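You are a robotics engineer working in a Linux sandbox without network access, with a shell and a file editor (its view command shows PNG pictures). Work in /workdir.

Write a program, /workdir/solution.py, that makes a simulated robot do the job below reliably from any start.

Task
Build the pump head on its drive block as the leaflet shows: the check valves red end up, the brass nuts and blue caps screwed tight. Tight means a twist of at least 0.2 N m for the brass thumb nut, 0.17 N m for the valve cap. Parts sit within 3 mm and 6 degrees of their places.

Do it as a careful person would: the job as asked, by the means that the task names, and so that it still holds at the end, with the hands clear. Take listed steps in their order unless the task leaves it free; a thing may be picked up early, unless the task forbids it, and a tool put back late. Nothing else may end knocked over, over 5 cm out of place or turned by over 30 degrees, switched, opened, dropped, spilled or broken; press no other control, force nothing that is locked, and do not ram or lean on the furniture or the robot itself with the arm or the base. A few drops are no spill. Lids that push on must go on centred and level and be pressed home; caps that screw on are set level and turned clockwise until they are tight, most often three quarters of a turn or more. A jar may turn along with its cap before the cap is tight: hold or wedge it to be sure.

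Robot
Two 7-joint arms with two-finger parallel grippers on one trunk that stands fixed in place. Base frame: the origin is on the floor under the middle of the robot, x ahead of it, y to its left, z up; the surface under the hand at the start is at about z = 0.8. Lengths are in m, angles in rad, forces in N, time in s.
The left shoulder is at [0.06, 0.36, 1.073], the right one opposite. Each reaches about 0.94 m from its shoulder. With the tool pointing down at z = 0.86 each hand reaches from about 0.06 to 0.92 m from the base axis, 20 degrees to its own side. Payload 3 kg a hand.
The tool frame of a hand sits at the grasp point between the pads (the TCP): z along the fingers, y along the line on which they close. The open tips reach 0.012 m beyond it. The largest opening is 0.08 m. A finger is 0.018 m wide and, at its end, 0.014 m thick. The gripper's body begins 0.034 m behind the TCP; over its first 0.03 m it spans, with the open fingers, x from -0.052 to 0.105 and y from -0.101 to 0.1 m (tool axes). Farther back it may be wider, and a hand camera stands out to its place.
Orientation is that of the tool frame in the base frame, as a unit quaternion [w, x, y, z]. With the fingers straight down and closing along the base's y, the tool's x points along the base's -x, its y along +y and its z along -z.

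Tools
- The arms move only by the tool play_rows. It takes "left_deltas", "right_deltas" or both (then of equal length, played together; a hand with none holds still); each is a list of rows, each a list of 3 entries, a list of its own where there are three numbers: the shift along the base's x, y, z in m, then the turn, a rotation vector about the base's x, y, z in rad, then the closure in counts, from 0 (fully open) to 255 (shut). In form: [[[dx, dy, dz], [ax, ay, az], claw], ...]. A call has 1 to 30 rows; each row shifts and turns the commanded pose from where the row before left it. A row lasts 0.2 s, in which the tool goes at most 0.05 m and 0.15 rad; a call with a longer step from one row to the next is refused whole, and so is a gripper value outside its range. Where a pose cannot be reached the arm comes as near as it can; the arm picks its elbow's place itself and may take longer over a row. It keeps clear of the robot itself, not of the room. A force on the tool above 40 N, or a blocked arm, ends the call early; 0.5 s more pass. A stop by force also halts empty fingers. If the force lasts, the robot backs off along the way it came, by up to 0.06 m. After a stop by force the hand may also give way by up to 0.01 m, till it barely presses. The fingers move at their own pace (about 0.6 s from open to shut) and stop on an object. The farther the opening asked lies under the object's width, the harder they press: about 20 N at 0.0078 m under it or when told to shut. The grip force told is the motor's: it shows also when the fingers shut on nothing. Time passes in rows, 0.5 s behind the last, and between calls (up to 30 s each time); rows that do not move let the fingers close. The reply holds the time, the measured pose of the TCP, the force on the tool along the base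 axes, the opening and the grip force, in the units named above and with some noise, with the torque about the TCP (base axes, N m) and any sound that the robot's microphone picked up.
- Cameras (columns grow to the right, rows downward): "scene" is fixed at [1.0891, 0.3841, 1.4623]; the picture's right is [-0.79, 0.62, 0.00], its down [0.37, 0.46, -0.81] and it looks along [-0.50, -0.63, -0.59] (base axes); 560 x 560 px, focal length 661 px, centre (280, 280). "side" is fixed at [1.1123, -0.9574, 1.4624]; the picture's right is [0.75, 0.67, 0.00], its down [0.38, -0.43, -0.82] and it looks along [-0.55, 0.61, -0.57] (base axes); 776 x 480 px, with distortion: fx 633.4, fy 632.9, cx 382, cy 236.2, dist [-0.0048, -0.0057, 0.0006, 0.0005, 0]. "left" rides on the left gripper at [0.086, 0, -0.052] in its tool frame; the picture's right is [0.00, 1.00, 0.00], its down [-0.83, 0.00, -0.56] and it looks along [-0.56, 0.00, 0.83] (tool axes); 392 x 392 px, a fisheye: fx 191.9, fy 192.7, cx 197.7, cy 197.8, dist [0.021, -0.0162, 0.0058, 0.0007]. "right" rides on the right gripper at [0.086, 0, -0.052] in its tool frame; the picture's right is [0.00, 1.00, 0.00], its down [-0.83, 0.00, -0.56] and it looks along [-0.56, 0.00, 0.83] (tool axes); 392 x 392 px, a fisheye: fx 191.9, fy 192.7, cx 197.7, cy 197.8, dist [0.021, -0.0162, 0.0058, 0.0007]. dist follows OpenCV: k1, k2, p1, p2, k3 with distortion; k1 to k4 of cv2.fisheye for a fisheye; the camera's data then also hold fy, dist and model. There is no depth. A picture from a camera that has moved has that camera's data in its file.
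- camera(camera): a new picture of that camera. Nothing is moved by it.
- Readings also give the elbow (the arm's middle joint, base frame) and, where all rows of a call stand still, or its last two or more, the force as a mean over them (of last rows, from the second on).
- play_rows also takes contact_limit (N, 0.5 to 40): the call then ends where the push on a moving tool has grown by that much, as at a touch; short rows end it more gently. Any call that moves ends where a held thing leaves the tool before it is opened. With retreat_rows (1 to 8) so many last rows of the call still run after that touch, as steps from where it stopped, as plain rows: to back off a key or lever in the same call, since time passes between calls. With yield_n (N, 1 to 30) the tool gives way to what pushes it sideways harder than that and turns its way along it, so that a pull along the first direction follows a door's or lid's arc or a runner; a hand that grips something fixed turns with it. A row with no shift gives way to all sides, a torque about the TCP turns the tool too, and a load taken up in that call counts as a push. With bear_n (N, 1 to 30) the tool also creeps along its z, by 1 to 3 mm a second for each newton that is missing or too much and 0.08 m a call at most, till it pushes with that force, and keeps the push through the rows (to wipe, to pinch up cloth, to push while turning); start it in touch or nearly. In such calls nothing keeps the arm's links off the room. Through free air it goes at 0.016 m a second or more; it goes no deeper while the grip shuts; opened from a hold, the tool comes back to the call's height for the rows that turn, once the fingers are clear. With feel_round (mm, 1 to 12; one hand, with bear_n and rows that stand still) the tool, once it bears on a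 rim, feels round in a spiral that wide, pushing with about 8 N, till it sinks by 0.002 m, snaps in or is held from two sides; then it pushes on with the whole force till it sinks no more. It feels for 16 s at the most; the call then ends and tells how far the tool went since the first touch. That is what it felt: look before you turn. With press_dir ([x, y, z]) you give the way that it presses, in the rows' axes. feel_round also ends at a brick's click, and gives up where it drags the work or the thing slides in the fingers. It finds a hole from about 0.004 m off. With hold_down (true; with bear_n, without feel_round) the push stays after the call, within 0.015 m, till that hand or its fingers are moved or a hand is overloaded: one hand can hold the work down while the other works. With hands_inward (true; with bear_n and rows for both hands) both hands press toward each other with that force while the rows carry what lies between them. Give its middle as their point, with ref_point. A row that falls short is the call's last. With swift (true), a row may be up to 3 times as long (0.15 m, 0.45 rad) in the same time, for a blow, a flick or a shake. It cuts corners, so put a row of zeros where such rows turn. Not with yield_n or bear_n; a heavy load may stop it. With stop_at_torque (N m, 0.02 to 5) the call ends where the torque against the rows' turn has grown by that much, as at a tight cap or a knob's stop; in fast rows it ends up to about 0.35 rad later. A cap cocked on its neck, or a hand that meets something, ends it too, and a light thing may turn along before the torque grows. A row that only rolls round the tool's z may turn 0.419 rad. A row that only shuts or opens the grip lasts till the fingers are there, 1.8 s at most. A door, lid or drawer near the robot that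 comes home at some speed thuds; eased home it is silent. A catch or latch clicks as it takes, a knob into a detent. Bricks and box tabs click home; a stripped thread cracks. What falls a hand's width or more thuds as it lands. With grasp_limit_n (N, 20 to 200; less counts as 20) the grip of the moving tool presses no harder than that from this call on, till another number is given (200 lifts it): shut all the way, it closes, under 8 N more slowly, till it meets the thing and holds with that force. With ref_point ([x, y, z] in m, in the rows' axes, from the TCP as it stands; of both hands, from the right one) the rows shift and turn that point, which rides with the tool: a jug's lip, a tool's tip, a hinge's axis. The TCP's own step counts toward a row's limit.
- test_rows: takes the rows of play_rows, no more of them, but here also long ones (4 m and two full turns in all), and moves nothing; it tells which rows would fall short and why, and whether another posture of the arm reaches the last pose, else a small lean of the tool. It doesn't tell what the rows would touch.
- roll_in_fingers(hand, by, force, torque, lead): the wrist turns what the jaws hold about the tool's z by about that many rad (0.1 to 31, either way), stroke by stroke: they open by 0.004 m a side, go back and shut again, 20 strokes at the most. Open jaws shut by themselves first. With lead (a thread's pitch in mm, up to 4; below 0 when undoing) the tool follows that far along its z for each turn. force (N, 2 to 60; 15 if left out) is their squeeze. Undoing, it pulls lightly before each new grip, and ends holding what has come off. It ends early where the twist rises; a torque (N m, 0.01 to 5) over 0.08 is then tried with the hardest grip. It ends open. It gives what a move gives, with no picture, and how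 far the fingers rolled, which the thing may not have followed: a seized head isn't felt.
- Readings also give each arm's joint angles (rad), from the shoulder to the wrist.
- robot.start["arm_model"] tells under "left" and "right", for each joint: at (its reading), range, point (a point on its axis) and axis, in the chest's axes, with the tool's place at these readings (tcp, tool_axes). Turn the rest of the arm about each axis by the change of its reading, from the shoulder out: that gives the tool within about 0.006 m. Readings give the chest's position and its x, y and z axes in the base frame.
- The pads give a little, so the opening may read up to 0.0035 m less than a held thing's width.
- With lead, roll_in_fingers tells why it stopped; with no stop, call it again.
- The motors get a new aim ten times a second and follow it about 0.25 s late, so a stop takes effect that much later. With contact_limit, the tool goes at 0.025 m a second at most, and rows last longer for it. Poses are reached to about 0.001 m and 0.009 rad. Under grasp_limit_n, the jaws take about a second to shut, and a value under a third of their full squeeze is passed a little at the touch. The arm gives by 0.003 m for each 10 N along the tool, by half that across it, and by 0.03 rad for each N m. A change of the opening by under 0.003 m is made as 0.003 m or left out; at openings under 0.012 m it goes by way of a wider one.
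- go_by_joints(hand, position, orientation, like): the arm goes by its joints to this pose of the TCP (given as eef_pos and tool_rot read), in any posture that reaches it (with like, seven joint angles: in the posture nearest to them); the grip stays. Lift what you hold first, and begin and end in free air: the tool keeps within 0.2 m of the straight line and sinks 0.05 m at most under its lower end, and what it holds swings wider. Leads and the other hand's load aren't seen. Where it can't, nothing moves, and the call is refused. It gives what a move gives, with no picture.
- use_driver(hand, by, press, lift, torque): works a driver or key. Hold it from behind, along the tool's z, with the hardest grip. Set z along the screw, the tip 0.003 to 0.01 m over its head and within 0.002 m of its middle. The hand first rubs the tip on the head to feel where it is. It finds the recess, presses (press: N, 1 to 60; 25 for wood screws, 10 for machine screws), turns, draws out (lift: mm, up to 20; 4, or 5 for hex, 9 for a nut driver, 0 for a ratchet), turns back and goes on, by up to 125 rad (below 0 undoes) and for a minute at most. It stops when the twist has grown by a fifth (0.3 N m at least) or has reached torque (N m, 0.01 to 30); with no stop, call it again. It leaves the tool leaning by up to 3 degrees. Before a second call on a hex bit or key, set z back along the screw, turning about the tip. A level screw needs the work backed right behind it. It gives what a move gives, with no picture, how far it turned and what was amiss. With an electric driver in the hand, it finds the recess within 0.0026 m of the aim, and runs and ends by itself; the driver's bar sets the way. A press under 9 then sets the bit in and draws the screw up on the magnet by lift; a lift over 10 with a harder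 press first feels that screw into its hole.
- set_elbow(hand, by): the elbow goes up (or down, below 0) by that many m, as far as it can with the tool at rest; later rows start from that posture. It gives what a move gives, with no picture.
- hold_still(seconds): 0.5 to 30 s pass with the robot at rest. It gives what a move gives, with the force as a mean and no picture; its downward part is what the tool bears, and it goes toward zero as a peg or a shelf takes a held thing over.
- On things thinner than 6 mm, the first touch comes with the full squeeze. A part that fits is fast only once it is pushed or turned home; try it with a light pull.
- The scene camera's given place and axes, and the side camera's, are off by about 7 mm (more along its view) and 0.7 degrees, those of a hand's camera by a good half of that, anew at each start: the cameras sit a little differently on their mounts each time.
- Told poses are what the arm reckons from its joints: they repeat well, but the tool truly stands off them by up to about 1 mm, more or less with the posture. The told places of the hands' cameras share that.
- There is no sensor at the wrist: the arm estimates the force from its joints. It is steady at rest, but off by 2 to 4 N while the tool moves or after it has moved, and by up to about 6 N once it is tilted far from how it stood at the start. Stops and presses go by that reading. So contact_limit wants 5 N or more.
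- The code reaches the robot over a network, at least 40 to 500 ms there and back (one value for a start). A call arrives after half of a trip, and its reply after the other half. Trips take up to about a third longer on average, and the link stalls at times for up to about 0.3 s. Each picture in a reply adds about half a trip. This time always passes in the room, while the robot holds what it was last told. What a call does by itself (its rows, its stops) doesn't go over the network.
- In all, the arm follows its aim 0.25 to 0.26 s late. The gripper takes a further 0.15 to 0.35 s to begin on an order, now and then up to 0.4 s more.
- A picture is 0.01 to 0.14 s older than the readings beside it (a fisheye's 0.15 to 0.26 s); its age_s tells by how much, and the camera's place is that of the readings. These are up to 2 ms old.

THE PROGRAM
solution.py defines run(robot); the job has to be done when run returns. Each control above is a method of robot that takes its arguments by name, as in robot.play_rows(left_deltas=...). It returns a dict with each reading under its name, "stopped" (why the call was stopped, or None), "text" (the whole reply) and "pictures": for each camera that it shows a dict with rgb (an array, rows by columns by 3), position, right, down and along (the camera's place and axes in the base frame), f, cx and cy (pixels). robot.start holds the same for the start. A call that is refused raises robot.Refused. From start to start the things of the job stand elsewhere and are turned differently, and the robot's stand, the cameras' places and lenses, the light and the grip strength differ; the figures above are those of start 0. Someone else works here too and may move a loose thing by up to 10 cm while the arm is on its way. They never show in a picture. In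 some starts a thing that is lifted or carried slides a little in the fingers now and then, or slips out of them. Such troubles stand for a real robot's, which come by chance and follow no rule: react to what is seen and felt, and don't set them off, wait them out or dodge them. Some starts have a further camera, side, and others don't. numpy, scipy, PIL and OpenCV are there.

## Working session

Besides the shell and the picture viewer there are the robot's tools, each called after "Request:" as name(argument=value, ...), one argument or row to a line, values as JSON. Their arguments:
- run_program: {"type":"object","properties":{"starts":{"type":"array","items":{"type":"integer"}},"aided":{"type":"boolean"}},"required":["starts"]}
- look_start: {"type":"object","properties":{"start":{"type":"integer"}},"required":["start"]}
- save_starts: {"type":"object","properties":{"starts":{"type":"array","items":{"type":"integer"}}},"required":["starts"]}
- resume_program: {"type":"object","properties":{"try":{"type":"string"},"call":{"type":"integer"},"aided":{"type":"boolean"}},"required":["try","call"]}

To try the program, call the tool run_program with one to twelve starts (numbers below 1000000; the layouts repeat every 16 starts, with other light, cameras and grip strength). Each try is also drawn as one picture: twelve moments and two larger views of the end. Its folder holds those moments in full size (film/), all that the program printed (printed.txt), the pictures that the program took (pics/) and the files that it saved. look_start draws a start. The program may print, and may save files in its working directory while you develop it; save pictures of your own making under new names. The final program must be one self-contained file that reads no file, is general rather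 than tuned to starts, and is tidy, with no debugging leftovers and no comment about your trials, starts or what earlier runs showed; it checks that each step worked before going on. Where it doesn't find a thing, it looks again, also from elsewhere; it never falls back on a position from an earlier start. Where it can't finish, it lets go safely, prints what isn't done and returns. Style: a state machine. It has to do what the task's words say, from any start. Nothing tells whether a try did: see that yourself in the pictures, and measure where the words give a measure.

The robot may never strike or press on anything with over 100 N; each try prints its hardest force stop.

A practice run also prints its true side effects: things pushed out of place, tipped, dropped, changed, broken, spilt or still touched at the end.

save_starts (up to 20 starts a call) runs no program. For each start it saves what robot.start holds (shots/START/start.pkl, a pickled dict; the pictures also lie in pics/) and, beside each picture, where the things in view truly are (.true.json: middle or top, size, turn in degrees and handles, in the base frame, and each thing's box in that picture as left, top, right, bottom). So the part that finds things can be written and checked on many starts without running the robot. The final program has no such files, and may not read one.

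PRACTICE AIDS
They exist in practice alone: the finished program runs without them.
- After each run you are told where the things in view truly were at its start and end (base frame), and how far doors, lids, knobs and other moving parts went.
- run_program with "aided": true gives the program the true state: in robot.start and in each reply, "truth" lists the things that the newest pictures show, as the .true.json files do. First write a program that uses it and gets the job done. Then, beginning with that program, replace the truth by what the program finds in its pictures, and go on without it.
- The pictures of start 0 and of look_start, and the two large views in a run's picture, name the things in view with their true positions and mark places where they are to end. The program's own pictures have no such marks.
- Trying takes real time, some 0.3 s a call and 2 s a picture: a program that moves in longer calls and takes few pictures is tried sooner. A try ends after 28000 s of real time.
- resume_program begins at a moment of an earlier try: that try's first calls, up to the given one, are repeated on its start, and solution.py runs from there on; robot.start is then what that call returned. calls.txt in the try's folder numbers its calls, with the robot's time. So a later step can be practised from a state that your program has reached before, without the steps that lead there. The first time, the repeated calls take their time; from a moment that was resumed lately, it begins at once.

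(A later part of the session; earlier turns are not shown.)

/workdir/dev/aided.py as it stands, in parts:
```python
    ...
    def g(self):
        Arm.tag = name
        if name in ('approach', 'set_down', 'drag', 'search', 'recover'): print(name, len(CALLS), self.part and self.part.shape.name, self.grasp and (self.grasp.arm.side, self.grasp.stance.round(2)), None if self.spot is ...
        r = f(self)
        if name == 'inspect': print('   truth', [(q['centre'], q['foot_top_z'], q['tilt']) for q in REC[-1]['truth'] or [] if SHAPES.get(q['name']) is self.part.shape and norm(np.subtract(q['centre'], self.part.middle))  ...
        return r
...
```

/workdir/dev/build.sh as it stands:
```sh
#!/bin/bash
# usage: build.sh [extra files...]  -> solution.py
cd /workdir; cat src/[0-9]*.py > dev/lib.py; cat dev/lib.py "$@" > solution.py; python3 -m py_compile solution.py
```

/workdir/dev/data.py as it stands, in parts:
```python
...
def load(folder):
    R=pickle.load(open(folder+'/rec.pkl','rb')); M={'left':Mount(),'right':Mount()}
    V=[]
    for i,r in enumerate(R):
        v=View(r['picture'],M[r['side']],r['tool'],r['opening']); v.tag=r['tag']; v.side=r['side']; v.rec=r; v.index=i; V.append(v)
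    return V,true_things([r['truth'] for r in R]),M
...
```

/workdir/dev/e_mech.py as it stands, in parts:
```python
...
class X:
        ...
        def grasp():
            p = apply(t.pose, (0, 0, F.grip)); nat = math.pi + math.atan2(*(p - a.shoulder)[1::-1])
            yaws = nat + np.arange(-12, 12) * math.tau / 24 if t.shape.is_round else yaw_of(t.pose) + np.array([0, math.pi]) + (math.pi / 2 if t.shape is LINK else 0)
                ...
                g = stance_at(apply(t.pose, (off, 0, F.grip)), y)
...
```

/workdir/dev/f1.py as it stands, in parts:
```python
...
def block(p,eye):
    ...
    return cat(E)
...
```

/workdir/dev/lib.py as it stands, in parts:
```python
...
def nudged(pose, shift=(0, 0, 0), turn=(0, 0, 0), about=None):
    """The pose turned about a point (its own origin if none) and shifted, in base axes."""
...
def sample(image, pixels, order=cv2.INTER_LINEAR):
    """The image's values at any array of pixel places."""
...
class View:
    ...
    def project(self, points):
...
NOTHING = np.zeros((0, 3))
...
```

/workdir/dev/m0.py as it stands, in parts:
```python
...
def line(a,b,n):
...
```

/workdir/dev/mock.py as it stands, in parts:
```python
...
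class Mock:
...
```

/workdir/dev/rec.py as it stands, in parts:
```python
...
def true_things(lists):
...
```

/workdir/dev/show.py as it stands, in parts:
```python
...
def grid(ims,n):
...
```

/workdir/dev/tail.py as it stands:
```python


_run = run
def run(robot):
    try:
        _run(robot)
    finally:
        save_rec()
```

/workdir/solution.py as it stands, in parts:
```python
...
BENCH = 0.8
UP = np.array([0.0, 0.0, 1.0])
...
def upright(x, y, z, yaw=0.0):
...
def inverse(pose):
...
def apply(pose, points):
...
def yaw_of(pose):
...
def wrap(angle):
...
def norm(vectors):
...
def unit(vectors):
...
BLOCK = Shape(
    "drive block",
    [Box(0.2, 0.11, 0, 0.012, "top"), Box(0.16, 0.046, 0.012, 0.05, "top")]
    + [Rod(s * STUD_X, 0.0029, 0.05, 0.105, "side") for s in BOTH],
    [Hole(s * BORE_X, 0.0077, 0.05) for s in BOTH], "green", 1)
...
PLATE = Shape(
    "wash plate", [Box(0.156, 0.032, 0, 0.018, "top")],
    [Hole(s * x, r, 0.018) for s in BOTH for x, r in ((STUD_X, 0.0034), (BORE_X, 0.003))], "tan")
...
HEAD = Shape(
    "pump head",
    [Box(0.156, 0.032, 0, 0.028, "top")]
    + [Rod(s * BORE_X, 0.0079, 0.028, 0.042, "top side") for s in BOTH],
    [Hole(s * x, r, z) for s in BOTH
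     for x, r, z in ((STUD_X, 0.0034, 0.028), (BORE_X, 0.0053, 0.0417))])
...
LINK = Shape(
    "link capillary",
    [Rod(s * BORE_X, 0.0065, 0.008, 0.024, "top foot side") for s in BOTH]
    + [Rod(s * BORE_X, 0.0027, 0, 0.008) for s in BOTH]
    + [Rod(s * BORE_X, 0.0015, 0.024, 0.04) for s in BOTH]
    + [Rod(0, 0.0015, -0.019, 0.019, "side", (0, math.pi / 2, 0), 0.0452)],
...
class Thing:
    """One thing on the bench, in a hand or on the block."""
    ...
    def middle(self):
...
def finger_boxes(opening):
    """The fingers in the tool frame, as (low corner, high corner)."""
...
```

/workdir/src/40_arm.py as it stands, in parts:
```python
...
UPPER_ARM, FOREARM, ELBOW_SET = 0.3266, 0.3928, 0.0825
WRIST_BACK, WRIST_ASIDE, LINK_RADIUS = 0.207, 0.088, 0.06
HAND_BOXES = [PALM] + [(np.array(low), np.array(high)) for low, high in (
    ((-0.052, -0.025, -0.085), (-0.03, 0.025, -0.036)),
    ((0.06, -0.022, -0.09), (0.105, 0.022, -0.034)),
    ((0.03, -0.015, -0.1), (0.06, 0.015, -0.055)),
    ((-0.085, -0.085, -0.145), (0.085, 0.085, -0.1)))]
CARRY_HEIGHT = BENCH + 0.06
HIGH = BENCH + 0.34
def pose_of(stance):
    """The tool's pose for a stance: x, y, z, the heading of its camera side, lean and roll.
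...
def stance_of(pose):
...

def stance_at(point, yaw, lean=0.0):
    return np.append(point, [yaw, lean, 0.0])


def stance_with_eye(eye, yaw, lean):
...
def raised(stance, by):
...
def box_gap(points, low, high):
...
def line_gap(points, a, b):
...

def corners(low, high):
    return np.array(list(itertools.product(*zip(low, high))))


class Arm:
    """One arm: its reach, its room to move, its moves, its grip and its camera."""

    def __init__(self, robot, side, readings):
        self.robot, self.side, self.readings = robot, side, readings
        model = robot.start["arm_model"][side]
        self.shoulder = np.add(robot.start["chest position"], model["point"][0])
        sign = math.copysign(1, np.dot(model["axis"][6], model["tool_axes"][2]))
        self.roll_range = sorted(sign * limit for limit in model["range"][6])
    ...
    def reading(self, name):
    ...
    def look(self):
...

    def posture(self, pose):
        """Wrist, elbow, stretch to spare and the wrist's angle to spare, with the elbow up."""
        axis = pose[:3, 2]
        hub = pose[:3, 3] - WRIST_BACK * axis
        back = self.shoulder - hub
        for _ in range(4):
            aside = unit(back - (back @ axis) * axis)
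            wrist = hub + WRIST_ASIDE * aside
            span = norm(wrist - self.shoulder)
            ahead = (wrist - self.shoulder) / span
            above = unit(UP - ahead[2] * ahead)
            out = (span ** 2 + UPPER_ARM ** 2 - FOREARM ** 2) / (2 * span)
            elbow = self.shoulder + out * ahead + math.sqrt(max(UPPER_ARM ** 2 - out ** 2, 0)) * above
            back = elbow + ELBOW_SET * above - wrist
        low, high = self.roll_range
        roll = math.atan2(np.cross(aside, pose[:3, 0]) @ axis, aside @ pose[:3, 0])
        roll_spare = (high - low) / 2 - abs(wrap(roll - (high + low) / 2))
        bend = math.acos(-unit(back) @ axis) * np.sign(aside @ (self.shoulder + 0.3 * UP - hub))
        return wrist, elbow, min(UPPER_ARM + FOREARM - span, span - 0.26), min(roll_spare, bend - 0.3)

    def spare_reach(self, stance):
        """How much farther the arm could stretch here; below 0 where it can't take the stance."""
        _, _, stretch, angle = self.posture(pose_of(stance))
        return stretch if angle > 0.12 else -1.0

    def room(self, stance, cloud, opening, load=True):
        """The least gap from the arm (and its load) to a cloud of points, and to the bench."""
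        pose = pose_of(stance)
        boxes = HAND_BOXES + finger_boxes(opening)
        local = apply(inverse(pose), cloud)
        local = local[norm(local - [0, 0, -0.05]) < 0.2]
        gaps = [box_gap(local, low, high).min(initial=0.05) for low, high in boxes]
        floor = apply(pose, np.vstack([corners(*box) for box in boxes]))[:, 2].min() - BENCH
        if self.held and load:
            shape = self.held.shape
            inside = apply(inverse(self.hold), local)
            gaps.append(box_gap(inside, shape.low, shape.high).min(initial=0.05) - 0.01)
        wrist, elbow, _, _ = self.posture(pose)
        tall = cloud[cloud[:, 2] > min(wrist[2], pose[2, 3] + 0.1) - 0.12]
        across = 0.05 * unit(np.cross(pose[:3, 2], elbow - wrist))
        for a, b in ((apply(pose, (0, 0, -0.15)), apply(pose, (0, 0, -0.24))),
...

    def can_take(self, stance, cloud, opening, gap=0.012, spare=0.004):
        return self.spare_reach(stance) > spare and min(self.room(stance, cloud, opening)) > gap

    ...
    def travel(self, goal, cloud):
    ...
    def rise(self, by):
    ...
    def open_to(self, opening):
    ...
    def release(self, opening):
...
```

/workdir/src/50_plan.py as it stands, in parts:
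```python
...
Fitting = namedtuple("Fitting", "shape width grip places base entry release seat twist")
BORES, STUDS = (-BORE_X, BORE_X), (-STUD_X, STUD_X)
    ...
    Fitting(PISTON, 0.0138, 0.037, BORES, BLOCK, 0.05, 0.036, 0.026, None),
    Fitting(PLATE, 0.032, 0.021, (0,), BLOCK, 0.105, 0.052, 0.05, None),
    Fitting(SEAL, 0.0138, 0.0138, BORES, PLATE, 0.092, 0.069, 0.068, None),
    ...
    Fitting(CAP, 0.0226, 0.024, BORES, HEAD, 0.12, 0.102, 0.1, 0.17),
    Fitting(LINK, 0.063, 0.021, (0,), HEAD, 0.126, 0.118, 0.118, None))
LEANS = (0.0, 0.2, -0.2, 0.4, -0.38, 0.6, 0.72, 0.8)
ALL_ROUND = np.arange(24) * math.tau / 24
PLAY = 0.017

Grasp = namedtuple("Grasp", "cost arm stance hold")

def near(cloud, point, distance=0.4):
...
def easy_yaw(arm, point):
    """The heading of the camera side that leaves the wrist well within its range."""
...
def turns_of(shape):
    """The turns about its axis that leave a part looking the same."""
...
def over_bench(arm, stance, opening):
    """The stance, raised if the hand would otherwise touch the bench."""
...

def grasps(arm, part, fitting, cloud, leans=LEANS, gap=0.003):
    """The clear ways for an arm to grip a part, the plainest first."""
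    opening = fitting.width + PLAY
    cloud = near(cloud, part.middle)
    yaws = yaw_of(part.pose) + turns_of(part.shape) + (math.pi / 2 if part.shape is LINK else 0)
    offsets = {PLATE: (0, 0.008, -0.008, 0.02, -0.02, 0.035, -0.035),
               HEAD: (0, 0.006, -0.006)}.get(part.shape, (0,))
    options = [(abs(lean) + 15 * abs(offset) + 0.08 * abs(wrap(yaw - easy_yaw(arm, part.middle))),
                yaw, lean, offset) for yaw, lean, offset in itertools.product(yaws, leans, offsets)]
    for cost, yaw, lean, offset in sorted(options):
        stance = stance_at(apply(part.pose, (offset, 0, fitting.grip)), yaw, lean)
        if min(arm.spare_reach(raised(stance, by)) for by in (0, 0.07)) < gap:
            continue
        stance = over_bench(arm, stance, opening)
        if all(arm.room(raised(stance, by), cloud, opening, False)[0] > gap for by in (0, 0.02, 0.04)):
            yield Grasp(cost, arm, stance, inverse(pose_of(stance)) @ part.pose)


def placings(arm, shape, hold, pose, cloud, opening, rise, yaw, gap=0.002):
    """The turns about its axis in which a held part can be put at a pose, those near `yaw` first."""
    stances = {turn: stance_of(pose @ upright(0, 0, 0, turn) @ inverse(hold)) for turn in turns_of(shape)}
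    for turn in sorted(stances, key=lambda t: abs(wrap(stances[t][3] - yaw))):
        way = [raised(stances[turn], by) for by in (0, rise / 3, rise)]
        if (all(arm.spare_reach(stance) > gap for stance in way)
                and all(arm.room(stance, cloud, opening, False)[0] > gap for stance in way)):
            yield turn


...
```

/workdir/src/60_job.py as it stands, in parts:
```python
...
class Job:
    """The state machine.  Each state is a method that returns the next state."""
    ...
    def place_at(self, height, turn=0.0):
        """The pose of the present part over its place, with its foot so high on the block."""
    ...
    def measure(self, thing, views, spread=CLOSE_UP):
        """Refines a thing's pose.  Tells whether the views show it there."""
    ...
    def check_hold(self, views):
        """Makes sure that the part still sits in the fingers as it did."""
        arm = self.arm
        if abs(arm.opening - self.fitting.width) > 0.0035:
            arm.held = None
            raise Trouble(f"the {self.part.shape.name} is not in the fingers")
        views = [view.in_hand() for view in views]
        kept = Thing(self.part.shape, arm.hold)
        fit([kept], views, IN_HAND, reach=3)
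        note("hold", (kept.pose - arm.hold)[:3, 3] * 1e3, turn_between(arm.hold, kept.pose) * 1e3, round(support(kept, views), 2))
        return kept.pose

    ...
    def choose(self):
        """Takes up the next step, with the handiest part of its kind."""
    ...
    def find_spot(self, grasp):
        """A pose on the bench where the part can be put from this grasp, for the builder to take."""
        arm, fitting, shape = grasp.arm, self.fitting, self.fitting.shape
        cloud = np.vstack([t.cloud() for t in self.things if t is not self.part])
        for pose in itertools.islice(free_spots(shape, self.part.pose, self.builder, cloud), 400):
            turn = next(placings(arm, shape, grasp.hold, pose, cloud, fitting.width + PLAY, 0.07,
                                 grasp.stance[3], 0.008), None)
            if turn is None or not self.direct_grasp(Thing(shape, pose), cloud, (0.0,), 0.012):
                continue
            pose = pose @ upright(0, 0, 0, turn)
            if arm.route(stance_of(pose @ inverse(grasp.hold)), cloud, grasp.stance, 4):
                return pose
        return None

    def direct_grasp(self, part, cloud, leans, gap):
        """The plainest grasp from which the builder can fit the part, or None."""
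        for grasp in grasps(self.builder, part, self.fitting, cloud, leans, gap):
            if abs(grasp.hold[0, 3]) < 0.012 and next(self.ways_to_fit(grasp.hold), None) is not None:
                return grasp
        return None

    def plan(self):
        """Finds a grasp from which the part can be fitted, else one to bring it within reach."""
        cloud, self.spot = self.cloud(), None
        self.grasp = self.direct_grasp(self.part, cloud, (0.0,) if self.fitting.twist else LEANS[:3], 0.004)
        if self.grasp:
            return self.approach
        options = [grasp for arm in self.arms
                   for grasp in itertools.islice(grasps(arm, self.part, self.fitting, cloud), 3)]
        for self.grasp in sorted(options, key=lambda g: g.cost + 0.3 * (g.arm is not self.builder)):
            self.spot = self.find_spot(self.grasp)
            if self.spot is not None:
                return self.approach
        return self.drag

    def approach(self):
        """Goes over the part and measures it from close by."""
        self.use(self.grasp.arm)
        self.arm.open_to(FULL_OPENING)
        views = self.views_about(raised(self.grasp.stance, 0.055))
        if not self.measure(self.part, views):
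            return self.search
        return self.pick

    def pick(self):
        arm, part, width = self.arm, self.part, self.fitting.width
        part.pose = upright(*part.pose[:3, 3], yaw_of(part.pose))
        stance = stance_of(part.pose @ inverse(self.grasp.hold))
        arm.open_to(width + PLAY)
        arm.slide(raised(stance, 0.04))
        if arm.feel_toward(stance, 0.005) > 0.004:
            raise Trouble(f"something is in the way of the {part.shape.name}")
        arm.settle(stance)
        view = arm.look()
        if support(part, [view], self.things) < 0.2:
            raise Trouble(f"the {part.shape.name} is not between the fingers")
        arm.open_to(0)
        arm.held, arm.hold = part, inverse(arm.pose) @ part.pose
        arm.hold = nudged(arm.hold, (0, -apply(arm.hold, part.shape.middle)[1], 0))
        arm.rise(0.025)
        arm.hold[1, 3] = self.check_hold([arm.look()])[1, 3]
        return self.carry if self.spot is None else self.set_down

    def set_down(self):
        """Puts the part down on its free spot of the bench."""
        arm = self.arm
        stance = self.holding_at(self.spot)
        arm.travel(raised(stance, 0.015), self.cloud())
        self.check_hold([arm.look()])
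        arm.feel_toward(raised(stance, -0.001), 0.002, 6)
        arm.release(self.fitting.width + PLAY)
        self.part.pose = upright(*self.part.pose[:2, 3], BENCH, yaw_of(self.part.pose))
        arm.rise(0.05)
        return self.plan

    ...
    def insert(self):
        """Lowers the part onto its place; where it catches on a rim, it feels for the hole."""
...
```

```bash
cd /workdir && python3 - <<'E'
s=open('src/40_arm.py').read()
a=s.index("    def posture(self, pose):"); b=s.index("    def can_take(")
s=s[:a]+'''    def posture(self, pose):
        """Wrist, elbow, stretch to spare and the wrist's angle to spare, with the elbow up."""
        axis = pose[:3, 2]
        hub = pose[:3, 3] - WRIST_BACK * axis
        inward = back = unit(self.shoulder - hub)
        for _ in range(3):
            aside = back + 0.6 * inward
            aside = unit(aside - (aside @ axis) * axis)
            wrist = hub + WRIST_ASIDE * aside
            span = math.dist(wrist, self.shoulder)
            ahead = (wrist - self.shoulder) / span
            above = unit(UP - ahead[2] * ahead)
            out = (span ** 2 + UPPER_ARM ** 2 - FOREARM ** 2) / (2 * span)
            elbow = self.shoulder + out * ahead + math.sqrt(max(UPPER_ARM ** 2 - out ** 2, 0)) * above
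            back = unit(elbow + ELBOW_SET * above - wrist)
        low, high = self.roll_range
        roll = math.atan2(-aside @ pose[:3, 1], aside @ pose[:3, 0])
        bend = math.atan2(back @ aside, -back @ axis)
        return (wrist, elbow, min(UPPER_ARM + FOREARM - span, span - 0.26),
                min((high - low) / 2 - abs(wrap(roll - (high + low) / 2)), bend + 0.3))

    def spare_reach(self, stance):
        """How much farther the arm could stretch here; below 0 where it can't take the stance."""
        _, _, stretch, angle = self.posture(pose_of(stance))
        return stretch if angle > 0.12 else -1.0

    def room(self, stance, cloud, opening, load=True):
        """The least gap from the arm (and its load) to a cloud of points, and to the bench."""
        pose = pose_of(stance)
        low, high = np.array(HAND_BOXES + finger_boxes(opening)).transpose(1, 0, 2)
        floor = pose[2, 3] + np.minimum(low * pose[2, :3], high * pose[2, :3]).sum(1).min() - BENCH
        local = (cloud - pose[:3, 3]) @ pose[:3, :3]
        local = local[box_gap(local, low.min(0), high.max(0)) < (0.07 if self.held else 0.02)]
        gaps = [box_gap(local[:, None], low, high).min(initial=0.02)]
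        if self.held and load:
            shape, inside = self.held.shape, apply(inverse(self.hold), local)
            gaps.append(box_gap(inside, shape.low, shape.high).min(initial=0.03) - 0.01)
        wrist, elbow, _, _ = self.posture(pose)
        tall = cloud[cloud[:, 2] > min(wrist[2], pose[2, 3] - 0.15 * pose[2, 2]) - 0.1]
        across = 0.05 * unit(np.cross(pose[:3, 2], elbow - wrist))
        for a, b in ((apply(pose, (0, 0, -0.15)), apply(pose, (0, 0, -0.24))),
                     (wrist - across, wrist + across),
                     (wrist - across, elbow - across), (wrist + across, elbow + across)):
            gaps.append(line_gap(tall, a, b).min(initial=1.0) - LINK_RADIUS)
        return min(gaps), floor

'''+s[b:]
a=s.index("def corners("); b=s.index("class Arm:")
s=s[:a]+s[b:]
s=s.replace("def stance_at(point, yaw, lean=0.0):\n    return np.append(point, [yaw, lean, 0.0])","def stance_at(point, yaw, lean=0.0, roll=0.0):\n    return np.append(point, [yaw, lean, roll])")
open('src/40_arm.py','w').write(s)

s=open('src/50_plan.py').read()
s=s.replace("Fitting(PLATE, 0.032, 0.021, (0,), BLOCK, 0.105, 0.052,","Fitting(PLATE, 0.032, 0.022, (0,), BLOCK, 0.105, 0.0525,").replace("Fitting(LINK, 0.063, 0.021,","Fitting(LINK, 0.063, 0.025,")
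a=s.index("def grasps("); b=s.index("def placings(")
s=s[:a]+'''def grasps(arm, part, fitting, cloud, slants=SLANTS, gap=0.003):
    """The clear ways for an arm to grip a part, the plainest first.

    A grasp that is rolled tips the part as the pads close on it.
    """
    opening = fitting.width + PLAY
    cloud = near(cloud, part.middle)
    yaws = yaw_of(part.pose) + turns_of(part.shape) + (math.pi / 2 if part.shape is LINK else 0)
    offsets = {PLATE: (0, 0.008, -0.008, 0.02, -0.02, 0.035, -0.035),
               HEAD: (0, 0.006, -0.006)}.get(part.shape, (0,))
    easy = easy_yaw(arm, part.middle)
    for cost, yaw, lean, roll, offset in sorted(
            (abs(lean) + 5 * abs(roll) + 15 * abs(offset) + 0.08 * abs(wrap(yaw - easy)), yaw, lean, roll, offset)
            for yaw, (lean, roll), offset in itertools.product(yaws, slants, offsets)):
        stance = stance_at(apply(part.pose, (offset, 0, fitting.grip)), yaw, lean, roll)
        if arm.spare_reach(stance) < gap or arm.spare_reach(raised(stance, 0.07)) < gap:
            continue
        stance = over_bench(arm, stance, opening)
        if all(arm.room(raised(stance, by), cloud, opening, False)[0] > gap for by in (0, 0.02, 0.04)):
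            yield Grasp(cost, arm, stance, inverse(pose_of(stance_at(stance[:3], yaw, lean))) @ part.pose)


'''+s[b:]
s=s.replace("ALL_ROUND =","SLANTS = tuple(itertools.product(LEANS, (0.0, 0.12, -0.12, 0.24, -0.24)))\nPLUMB, NEAR_PLUMB = ((0.0, 0.0),), ((0.0, 0.0), (0.2, 0.0), (-0.2, 0.0))\nALL_ROUND =")
s=s.replace("LEANS = (0.0, 0.2, -0.2, 0.4, -0.38, 0.6, 0.72, 0.8)","LEANS = (0.0, 0.2, -0.2, 0.35, -0.35, 0.5, 0.62, 0.72, 0.8)")
open('src/50_plan.py','w').write(s)
s=open('src/60_job.py').read()
s=s.replace("cloud, (0.0,), 0.012)","cloud, PLUMB, 0.01)").replace("(0.0,) if self.fitting.twist else LEANS[:3]","PLUMB if self.fitting.twist else NEAR_PLUMB").replace("part, cloud, leans, gap)","part, cloud, slants, gap)").replace("self.fitting, cloud, leans, gap)","self.fitting, cloud, slants, gap)")
s=s.replace("stance = stance_of(part.pose @ inverse(self.grasp.hold))","stance = np.append(stance_of(part.pose @ inverse(self.grasp.hold))[:5], self.grasp.stance[5])")
open('src/60_job.py','w').write(s)
E
cat > dev/plans.py <<'E'
"""plans every part of a layout on its own, and the routes for it"""
import sys,os,time,importlib.util,numpy as np,math
sys.path.insert(0,'/workdir/dev'); from mock import Mock
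spec=importlib.util.spec_from_file_location('sol','/workdir/solution.py'); S=importlib.util.module_from_spec(spec); spec.loader.exec_module(S)
S.note=lambda *a:None
def setup(n):
    m=Mock(n%16); j=S.Job(m); j.things=S.true_things([m.start['truth']])
    if not any(t.shape is S.LEAFLET for t in j.things): j.things.append(S.Thing(S.LEAFLET,S.upright(1.0,0.37,.8,-1.57)))
    j.block=[t for t in j.things if t.shape is S.BLOCK][0]; j.builder=j.arms[int(j.block.pose[1,3]<0)]
    return j
if __name__=='__main__':
  for n in map(int,sys.argv[1:]):
    j=setup(n); out=[]; t0=time.time()
    while j.steps:
        S.Job.choose(j); st=j.plan(); g=j.grasp; p=j.part
        r=min(S.norm((p.middle-a.shoulder)[:2]) for a in j.arms); name=f"{p.shape.name.split()[-1]}({p.middle[0]:.2f},{p.middle[1]:.2f},r{r:.2f})"
        if st.__name__=='drag': out.append(f"**{name} DRAG"+('(nospot)' if g else ''))
        elif j.spot is not None: out.append(f"{name} {g.arm.side[0]} l{g.stance[4]:.2f}"+(f" ROLL{g.stance[5]:.2f}" if g.stance[5] else '')+f"->({j.spot[0,3]:.2f},{j.spot[1,3]:.2f})")
        elif g.stance[4]: out.append(f"{name} direct l{g.stance[4]:.2f}")
        p.pose=j.place_at(j.fitting.seat); p.fitted=True; j.steps.pop(0)
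    print(n,f'{time.time()-t0:.0f}s','; '.join(out),flush=True)
E
dev/build.sh dev/rec.py dev/aided.py dev/tail.py; export OMP_NUM_THREADS=1; (timeout 280 python3 dev/plans.py 0 1 2 3 4 5 6 7 > /tmp/b1.txt 2>&1 &  timeout 280 python3 dev/plans.py 8 9 10 11 12 13 14 15 > /tmp/b2.txt 2>&1; wait); cat /tmp/b1.txt /tmp/b2.txt
```

```text
0 1s head(0.60,-0.44,r0.55) r l0.00 ROLL-0.24->(0.60,-0.48)
1 30s piston(0.54,-0.09,r0.55) direct l0.20; piston(0.51,-0.06,r0.54) direct l0.20; **seal(0.93,-0.23,r0.88) DRAG(nospot); seal(0.90,0.04,r0.90) l l0.80->(0.74,0.00); cap(0.90,0.14,r0.87) l l0.50->(0.74,0.00)
2 5s **plate(0.94,-0.44,r0.89) DRAG; **seal(0.57,-0.27,r0.52) DRAG; nut(0.58,-0.45,r0.53) r l0.00 ROLL-0.12->(0.62,-0.48)
3 62s **plate(0.93,-0.28,r0.88) DRAG(nospot); **seal(0.89,-0.02,r0.89) DRAG(nospot); seal(0.73,0.18,r0.69) l l0.00->(0.70,0.06); nut(0.48,-0.13,r0.48) r l0.72 ROLL-0.24->(0.48,0.06); nut(0.86,-0.19,r0.82) r l-0.20->(0.80,-0.18); valve(0.85,0.06,r0.84) l l-0.20->(0.74,0.00); capillary(0.67,0.14,r0.65) l l0.00 ROLL-0.24->(0.68,0.08)
4 2s seal(0.47,-0.17,r0.45) direct l0.20; seal(0.74,0.09,r0.74) direct l-0.20; cap(0.45,-0.23,r0.41) r l0.72->(0.44,-0.12)
5 1s seal(0.77,0.21,r0.72) l l0.00->(0.56,0.22); head(0.61,-0.40,r0.55) direct l-0.20; valve(0.73,0.12,r0.71) direct l-0.20; cap(0.82,-0.07,r0.82) r l-0.20->(0.80,-0.16); capillary(0.85,0.06,r0.85) l l-0.35->(0.56,0.06)
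6 3s piston(0.78,-0.05,r0.78) direct l-0.20; piston(0.78,-0.10,r0.77) r l0.00->(0.64,-0.14); seal(0.86,-0.19,r0.82) r l-0.20->(0.62,-0.16); valve(0.63,-0.27,r0.58) r l0.00->(0.58,-0.20); cap(0.82,0.05,r0.82) r l0.62 ROLL-0.24->(0.62,-0.10)
7 16s nut(0.57,-0.19,r0.54) r l0.20->(0.58,-0.18); valve(0.91,-0.09,r0.89) r l0.72->(0.76,-0.10)
8 0s nut(0.84,-0.02,r0.85) r l-0.35->(0.76,-0.04); valve(0.69,0.15,r0.67) direct l-0.20; cap(0.78,0.07,r0.78) l l0.00->(0.72,0.02); capillary(0.67,0.23,r0.62) l l0.00->(0.66,0.12)
9 25s plate(0.59,-0.46,r0.54) r l0.00 ROLL-0.12->(0.76,-0.46); seal(0.85,0.14,r0.82) l l-0.20->(0.74,-0.02); nut(0.56,-0.21,r0.52) r l0.35->(0.62,-0.16); **nut(0.92,-0.18,r0.88) DRAG; valve(0.87,0.02,r0.88) l l0.50->(0.76,-0.04)
10 13s cap(0.86,-0.25,r0.81) r l0.00 ROLL-0.12->(0.82,-0.32); capillary(0.51,-0.17,r0.49) r l0.35->(0.50,-0.14)
11 0s seal(0.68,0.20,r0.64) l l0.00->(0.52,0.24); head(0.83,-0.11,r0.81) direct l-0.20; **capillary(0.88,-0.04,r0.88) DRAG
12 47s plate(0.88,-0.43,r0.83) direct l-0.20; seal(0.53,-0.09,r0.54) direct l0.20; seal(0.76,0.06,r0.76) direct l-0.20; cap(0.87,-0.13,r0.84) r l-0.35->(0.76,-0.04); **cap(0.93,-0.30,r0.88) DRAG(nospot); capillary(0.55,0.06,r0.57) r l0.00 ROLL0.24->(0.52,0.06)
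13 1s seal(0.74,0.27,r0.69) l l0.00->(0.68,0.08); nut(0.51,-0.38,r0.45) r l-0.20->(0.54,-0.38); cap(0.86,0.17,r0.83) l l-0.20->(0.70,0.06); capillary(0.68,0.26,r0.63) l l0.00->(0.66,0.12)
14 1s seal(0.43,-0.02,r0.50) direct l0.20; nut(0.55,-0.38,r0.49) r l-0.20->(0.60,-0.40); valve(0.86,-0.12,r0.84) direct l-0.20; valve(0.72,0.14,r0.70) direct l-0.20; cap(0.82,-0.08,r0.81) r l-0.20->(0.78,-0.10)
15 87s seal(0.49,-0.22,r0.45) r l-0.35->(0.64,-0.14); seal(0.80,0.08,r0.79) l l0.00->(0.72,0.02); **nut(0.90,-0.53,r0.86) DRAG(nospot); valve(0.74,0.10,r0.72) direct l-0.20; **cap(0.88,-0.18,r0.84) DRAG(nospot); **cap(0.92,-0.06,r0.91) DRAG
```

```bash
cd /workdir && cat > dev/e_hand.py <<'E'

def note(*a): pass
def run(robot):
    readings = dict(robot.start); L, R = [Arm(robot, s, readings) for s in ('left', 'right')]
    L.rise(0.08); L.travel(stance_at((0.6, 0.3, 1.15), math.pi), NOTHING)
    R.rise(0.05); R.travel(stance_at((0.66, -0.15, 1.16), math.pi), NOTHING); R.open_to(0.04)
    out = []
    for eye, yaw, lean in (((0.66, 0.12, 1.17), -1.57, 1.5), ((0.52, 0.1, 1.3), -1.57, 1.5)):
        L.travel(stance_with_eye(np.array(eye), yaw, lean), NOTHING)
        for y in ((math.pi, math.pi / 2 + 0.0, 1.5 * math.pi) if not out else (math.pi,)):
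            R.travel(stance_at((0.66, -0.15, 1.16), y), NOTHING); L.look(); out.append((R.pose, R.reading('elbow'), R.reading('joint angles')))
    pickle.dump(out, open('hand.pkl', 'wb'))
E
sed -i 's/(0.66, 0.12, 1.17), -1.57, 1.5), ((0.52, 0.1, 1.3), -1.57, 1.5)/(0.66, 0.1, 1.2), -1.57, 1.5), ((0.56, 0.12, 1.33), -1.57, 1.5)/' dev/e_hand.py
dev/build.sh dev/rec.py dev/e_hand.py dev/tail.py && timeout 100 python3 dev/mock.py 4
```

```text
4 calls 15 sim 32 cpu 0.1 4
```

Request:
run_program(
  starts=[4],
  aided=true,
)

```text
start 4: the program ran to its end; ended at 34 s after 15 calls; force stops 0; side effects: none; picture: runs/012_start4/film.png
truly, at the start (base frame, m): pump drive block middle [0.555, -0.261, 0.852], turned -91.0 degrees; wash plate middle [0.821, -0.315, 0.809], turned -161.0 degrees; pump head middle [0.654, -0.557, 0.821], turned 23.0 degrees; piston middle [0.559, -0.075, 0.839], turned 86.0 degrees; piston seal middle [0.465, -0.174, 0.804], turned -35.0 degrees; check valve middle [0.668, -0.202, 0.812], turned 37.0 degrees; piston middle [0.562, -0.03, 0.839], turned 86.0 degrees; piston seal middle [0.744, 0.087, 0.804], turned -83.0 degrees; check valve middle [0.504, 0.053, 0.812], turned 88.0 degrees; link capillary middle [0.663, 0.11, 0.823], turned -92.0 degrees; brass thumb nut middle [0.754, -0.141, 0.808], turned 75.0 degrees; valve cap middle [0.449, -0.233, 0.813], turned 165.0 degrees; brass thumb nut middle [0.832, -0.184, 0.808], turned 8.0 degrees; valve cap middle [0.475, -0.037, 0.813], turned -94.0 degrees; piston holder middle [0.564, 0.0, 0.81], turned 86.0 degrees; leaflet middle [0.381, -0.512, 0.933], turned 90.0 degrees
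truly, at the end (base frame, m): pump drive block middle [0.555, -0.261, 0.852], turned -91.0 degrees; wash plate middle [0.821, -0.315, 0.809], turned -161.0 degrees; pump head middle [0.654, -0.557, 0.821], turned 23.0 degrees; piston middle [0.559, -0.075, 0.839], turned 86.0 degrees; piston seal middle [0.465, -0.174, 0.804], turned -35.0 degrees; check valve middle [0.668, -0.202, 0.812], turned 37.0 degrees; piston middle [0.562, -0.03, 0.839], turned 86.0 degrees; piston seal middle [0.744, 0.087, 0.804], turned -83.0 degrees; check valve middle [0.504, 0.053, 0.812], turned 88.0 degrees; link capillary middle [0.663, 0.11, 0.823], turned -92.0 degrees; brass thumb nut middle [0.754, -0.141, 0.808], turned 75.0 degrees; valve cap middle [0.449, -0.233, 0.813], turned 165.0 degrees; brass thumb nut middle [0.832, -0.184, 0.808], turned 8.0 degrees; valve cap middle [0.475, -0.037, 0.813], turned -94.0 degrees; check valve holder middle [0.65, -0.09, 0.807], turned 90.0 degrees; piston holder middle [0.564, 0.0, 0.81], turned 86.0 degrees
```

```bash
cd /workdir && cat > /tmp/hand.py <<'E'
import sys; sys.path.insert(0,'/workdir/dev')
from data import *
f=sorted(glob.glob('runs/*_start4/hand.pkl'))[-1]; V,T,M=load(f[:-9]); H=pickle.load(open(f,'rb')); ims=[]
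for v,(pose,el,q) in zip(V,H):
    # orthophoto on the vertical plane through the tool axis, 0.5 mm per px
    c=pose[:3,3]; xs=np.arange(-0.2,0.15,.0005); zs=np.arange(0.3,-0.03,-.0005)
    P=c+np.stack([np.tile(xs,(len(zs),1)),np.zeros((len(zs),len(xs))),np.tile(zs[:,None],(1,len(xs)))],-1)
    im=np.clip(sample(v.rgb,v.project(P),cv2.INTER_CUBIC)[...,::-1],0,255).astype(np.uint8).copy()
    for x in np.arange(-.2,.15,.02): u=int(round((x+.2)/.0005)); cv2.line(im,(u,0),(u,999),(0,200,255) if abs(x)<1e-6 else (200,120,0),1); cv2.putText(im,f'{x*1e3:.0f}',(u-12,12),0,.35,(0,0,255))
    for z in np.arange(0,.3,.02): u=int(round((.3-z)/.0005)); cv2.line(im,(0,u),(999,u),(200,120,0),1); cv2.putText(im,f'{z*1e3:.0f}',(0,u),0,.35,(0,0,255))
    print((v.eye-c).round(3),pose[:3,0].round(2)); ims.append(im)
cv2.imwrite('v/a.png',grid(ims,2))
E
python3 /tmp/hand.py
```

```text
[0.001 0.25  0.04 ] [-1.   -0.01 -0.  ]
[0.001 0.249 0.04 ] [-0.  1. -0.]
[0.001 0.25  0.04 ] [ 0. -1.  0.]
[-0.1    0.27   0.169] [-1. -0. -0.]
```

View /workdir/v/a.png

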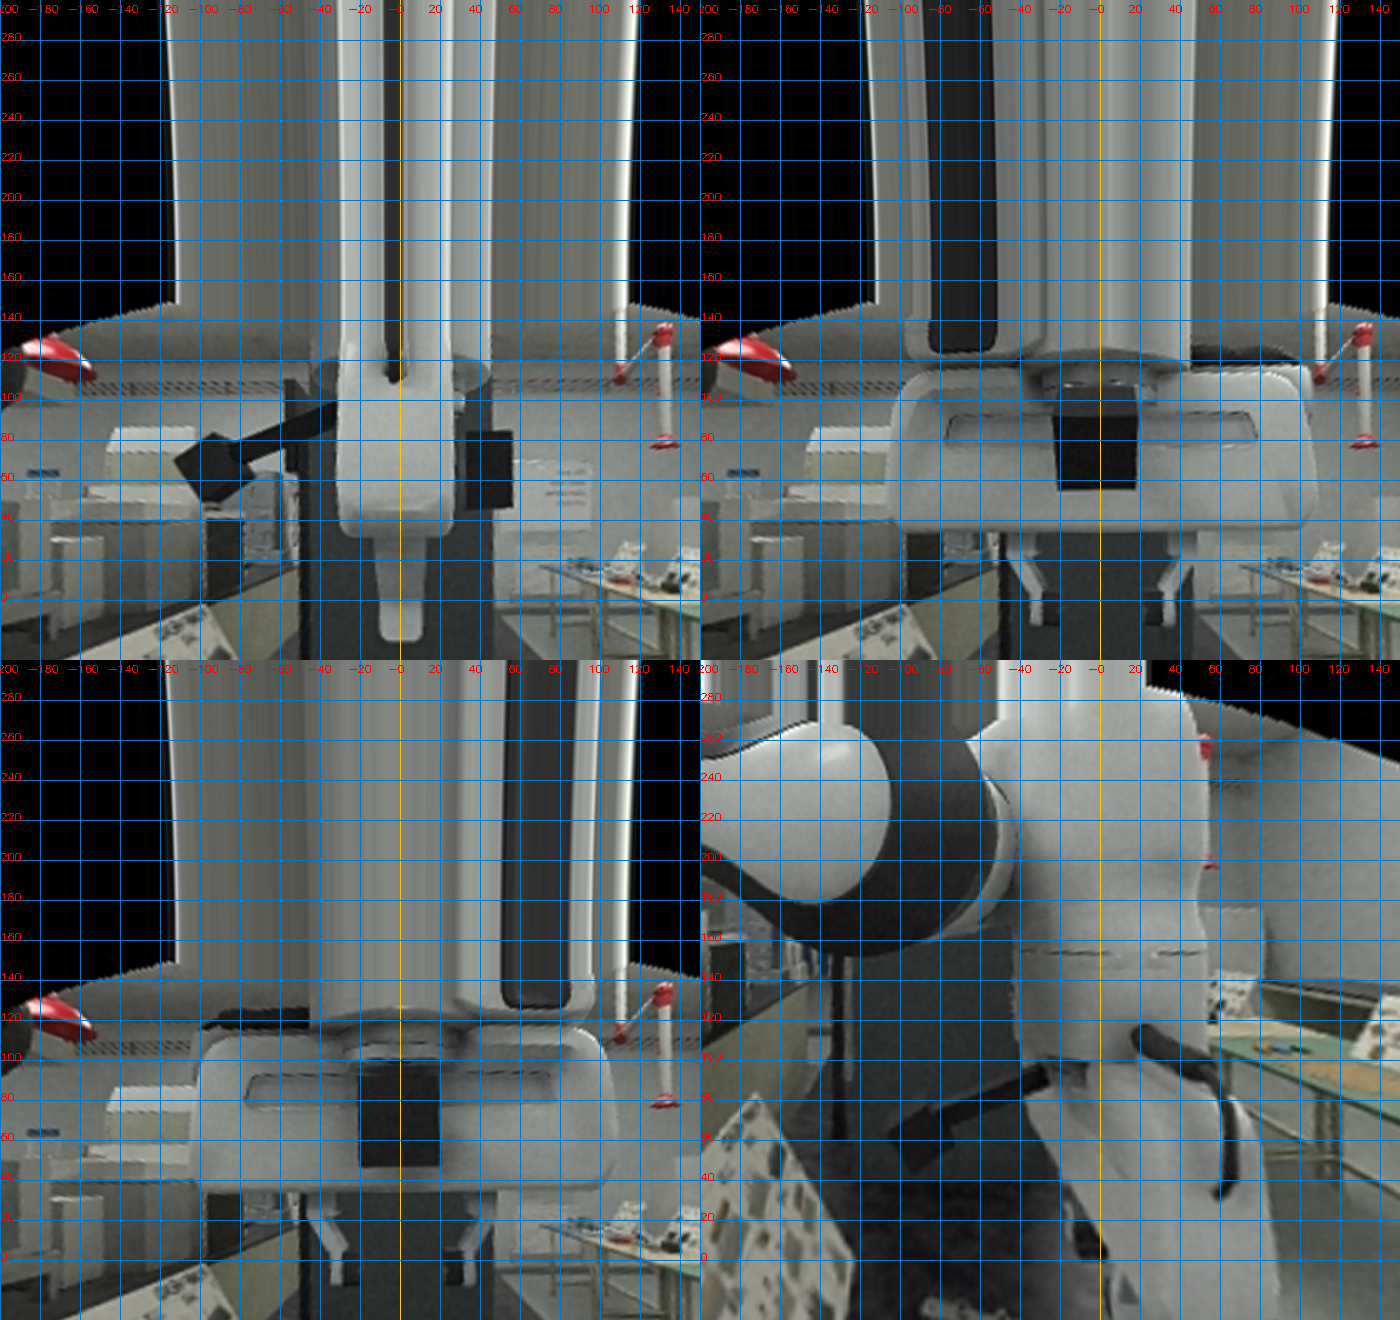

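```bash
cd /workdir && python3 - <<'E'
s=open('src/40_arm.py').read()
a=s.index("HAND_BOXES ="); b=s.index("CARRY_HEIGHT =")
s=s[:a]+'''HAND_BOXES = [(np.array(low), np.array(high)) for low, high in (
    ((-0.023, -0.102, -0.055), (0.023, 0.102, -0.034)),  # palm
    ((-0.032, -0.102, -0.155), (0.032, 0.102, -0.055)),  # body
    ((-0.053, -0.019, -0.083), (-0.03, 0.019, -0.045)),  # box at the back
    ((0.068, -0.016, -0.083), (0.106, 0.016, -0.046)),  # camera
    ((0.03, -0.008, -0.1), (0.07, 0.008, -0.068)))]  # camera stalk
'''+s[b:]
s=s.replace("0.207, 0.088, 0.06","0.207, 0.088, 0.052")
a=s.index("        across = 0.05 * unit("); b=s.index("            gaps.append(line_gap")
s=s[:a]+'''        cheek = wrist + 0.08 * unit(np.cross(pose[:3, 2], wrist - pose[:3, 3]))
        for a, b in ((apply(pose, (0, 0, -0.15)), apply(pose, (0, 0, -0.24))),
                     (wrist, cheek), (cheek, elbow), ((wrist + elbow) / 2, elbow)):
'''+s[b:]
open('src/40_arm.py','w').write(s)

s=open('src/50_plan.py').read()
s=s.replace("LEANS = (0.0, 0.2, -0.2, 0.35, -0.35, 0.5, 0.62, 0.72, 0.8)","LEANS = (0.0, 0.2, -0.2, 0.35, -0.35, 0.48, -0.48, 0.58, -0.58, 0.7, 0.8)")
a=s.index("def grasps("); b=s.index("def placings(")
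s=s[:a]+'''def handles(fitting):
    """Where a part can be gripped: the offset along it, the camera side's heading, and the width."""
    shape, width = fitting.shape, fitting.width
    if shape is LINK:
        return ([(0, yaw + math.pi / 2, width) for yaw in turns_of(shape)]
                + [(x, yaw, PLUG_WIDTH) for x in BORES for yaw in ALL_ROUND])
    offsets = {PLATE: (0, 0.008, -0.008, 0.02, -0.02, 0.035, -0.035), HEAD: (0, 0.006, -0.006)}
    return [(x, yaw, width) for x in offsets.get(shape, (0,)) for yaw in turns_of(shape)]


def grasps(arm, part, fitting, cloud, slants=SLANTS, gap=0.003):
    """The clear ways for an arm to grip a part, the plainest first.

    A grasp that is rolled tips the part as the pads close on it.
    """
    cloud, easy = near(cloud, part.middle), easy_yaw(arm, part.middle) - yaw_of(part.pose)
    for cost, x, yaw, width, lean, roll in sorted(
            (abs(lean) + 5 * abs(roll) + 15 * abs(x) + 0.08 * abs(wrap(yaw - easy)), x, yaw, width, lean, roll)
            for (x, yaw, width), (lean, roll) in itertools.product(handles(fitting), slants)):
        stance = stance_at(apply(part.pose, (x, 0, fitting.grip - PAD)), yaw + yaw_of(part.pose), lean, roll)
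        stance[:3] -= PAD * pose_of(stance)[:3, 2]
        if arm.spare_reach(stance) < gap or arm.spare_reach(raised(stance, 0.07)) < gap:
            continue
        stance = over_bench(arm, stance, width + PLAY)
        if all(arm.room(raised(stance, by), cloud, width + PLAY, False)[0] > gap for by in (0, 0.02, 0.04)):
            level = nudged(pose_of(stance), turn=-roll * pose_of(stance)[:3, 0],
                           about=apply(pose_of(stance), (0, 0, PAD)))
            yield Grasp(cost, arm, stance, inverse(level) @ part.pose, width)


'''+s[b:]
s=s.replace("PLAY = 0.017\n","PLAY = 0.017  # how much wider than a part the fingers open\nPAD = 0.007  # how far beyond the grasp point the pads take hold\nPLUG_WIDTH = 0.013\n").replace('"cost arm stance hold"','"cost arm stance hold width"')
open('src/50_plan.py','w').write(s)
s=open('src/60_job.py').read()
s=s.replace("cloud, fitting.width + PLAY, 0.07,","cloud, grasp.width + PLAY, 0.07,")
s=s.replace("if abs(grasp.hold[0, 3]) < 0.012 and next(","if grasp.cost < 0.5 and grasp.width == self.fitting.width and next(")
s=s.replace("abs(arm.opening - self.fitting.width)","abs(arm.opening - self.grasp.width)").replace("self.arm, self.part, self.fitting.width","self.arm, self.part, self.grasp.width").replace("arm.release(self.fitting.width + PLAY)","arm.release(self.grasp.width + PLAY)")
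s=s.replace('''        if not self.measure(self.part, views):
            return self.search
''','''        before = self.part.pose
        if not self.measure(self.part, views):
            return self.search
        self.part.pose = upright(*self.part.pose[:3, 3], yaw_of(self.part.pose))
        self.grasp = self.grasp._replace(stance=stance_of(self.part.pose @ inverse(before) @ pose_of(self.grasp.stance)))
''')
s=s.replace('''        part.pose = upright(*part.pose[:3, 3], yaw_of(part.pose))
        stance = np.append(stance_of(part.pose @ inverse(self.grasp.hold))[:5], self.grasp.stance[5])
''','''        stance = self.grasp.stance
''')
s=s.replace('''        arm.held, arm.hold = part, inverse(arm.pose) @ part.pose
        arm.hold = nudged(arm.hold, (0, -apply(arm.hold, part.shape.middle)[1], 0))
''','''        miss = apply(inverse(pose_of(stance)), arm.pose[:3, 3])
        arm.held, arm.hold = part, nudged(self.grasp.hold, -miss * [1, 0, 1])
''')
open('src/60_job.py','w').write(s)
E
dev/build.sh dev/rec.py dev/aided.py dev/tail.py; export OMP_NUM_THREADS=1; (timeout 280 python3 dev/plans.py 0 1 2 3 4 5 6 7 > /tmp/b1.txt 2>&1 &  timeout 280 python3 dev/plans.py 8 9 10 11 12 13 14 15 > /tmp/b2.txt 2>&1; wait); cat /tmp/b1.txt /tmp/b2.txt
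```

```text
0 0s head(0.60,-0.44,r0.55) direct l-0.20
1 41s **seal(0.93,-0.23,r0.88) DRAG(nospot); seal(0.90,0.04,r0.90) l l0.70->(0.74,0.00); cap(0.90,0.14,r0.87) l l-0.48->(0.74,0.00)
2 0s **plate(0.94,-0.44,r0.89) DRAG
3 39s plate(0.93,-0.28,r0.88) r l-0.58->(0.82,-0.34); **seal(0.89,-0.02,r0.89) DRAG(nospot); seal(0.73,0.18,r0.69) l l0.00->(0.70,0.06); nut(0.48,-0.13,r0.48) r l0.58->(0.48,-0.04); nut(0.86,-0.19,r0.82) r l-0.20->(0.80,-0.18); valve(0.85,0.06,r0.84) l l-0.20->(0.74,0.00); capillary(0.67,0.14,r0.65) r l0.00->(0.68,0.08)
4 1s seal(0.74,0.09,r0.74) direct l-0.20; cap(0.45,-0.23,r0.41) r l0.20->(0.44,-0.18)
5 1s seal(0.77,0.21,r0.72) l l0.00->(0.56,0.22); valve(0.73,0.12,r0.71) direct l-0.20; cap(0.82,-0.07,r0.82) r l-0.20->(0.78,-0.10); capillary(0.85,0.06,r0.85) l l-0.35->(0.56,0.06)
6 2s piston(0.78,-0.05,r0.78) direct l-0.20; piston(0.78,-0.10,r0.77) r l0.00->(0.64,-0.14); seal(0.86,-0.19,r0.82) r l-0.20->(0.62,-0.16); valve(0.63,-0.27,r0.58) r l0.00->(0.58,-0.20); cap(0.82,0.05,r0.82) l l-0.20->(0.82,0.28)
7 0s valve(0.91,-0.09,r0.89) r l-0.58->(0.76,-0.10)
8 0s nut(0.84,-0.02,r0.85) r l-0.35->(0.76,-0.04); valve(0.69,0.15,r0.67) direct l-0.20; cap(0.78,0.07,r0.78) l l0.00->(0.72,0.02); capillary(0.67,0.23,r0.62) l l0.00->(0.66,0.12)
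9 44s plate(0.59,-0.46,r0.54) r l0.00 ROLL-0.12->(0.76,-0.46); seal(0.85,0.14,r0.82) l l-0.20->(0.74,-0.02); nut(0.56,-0.21,r0.52) r l0.20->(0.58,-0.18); **nut(0.92,-0.18,r0.88) DRAG(nospot); valve(0.87,0.02,r0.88) l l-0.48->(0.76,-0.04)
10 0s cap(0.86,-0.25,r0.81) r l-0.20->(0.82,-0.32); capillary(0.51,-0.17,r0.49) direct l0.20
11 22s seal(0.68,0.20,r0.64) r l-0.20->(0.52,0.24); head(0.83,-0.11,r0.81) direct l-0.20; capillary(0.88,-0.04,r0.88) l l-0.48->(0.78,-0.10)
12 73s plate(0.88,-0.43,r0.83) direct l-0.20; seal(0.76,0.06,r0.76) direct l-0.20; cap(0.87,-0.13,r0.84) r l-0.35->(0.76,-0.04); **cap(0.93,-0.30,r0.88) DRAG(nospot); capillary(0.55,0.06,r0.57) r l0.00->(0.52,0.06)
13 1s seal(0.74,0.27,r0.69) l l0.00->(0.68,0.08); cap(0.86,0.17,r0.83) l l-0.20->(0.70,0.06); capillary(0.68,0.26,r0.63) l l0.00->(0.66,0.12)
14 1s nut(0.55,-0.38,r0.49) r l0.35->(0.58,-0.38); valve(0.86,-0.12,r0.84) direct l-0.20; valve(0.72,0.14,r0.70) direct l-0.20; cap(0.82,-0.08,r0.81) r l-0.20->(0.78,-0.10)
15 94s seal(0.49,-0.22,r0.45) direct l0.20; seal(0.80,0.08,r0.79) l l0.00->(0.72,0.02); nut(0.90,-0.53,r0.86) r l-0.35->(0.80,-0.52); valve(0.74,0.10,r0.72) direct l-0.20; **cap(0.88,-0.18,r0.84) DRAG(nospot); **cap(0.92,-0.06,r0.91) DRAG(nospot)
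```

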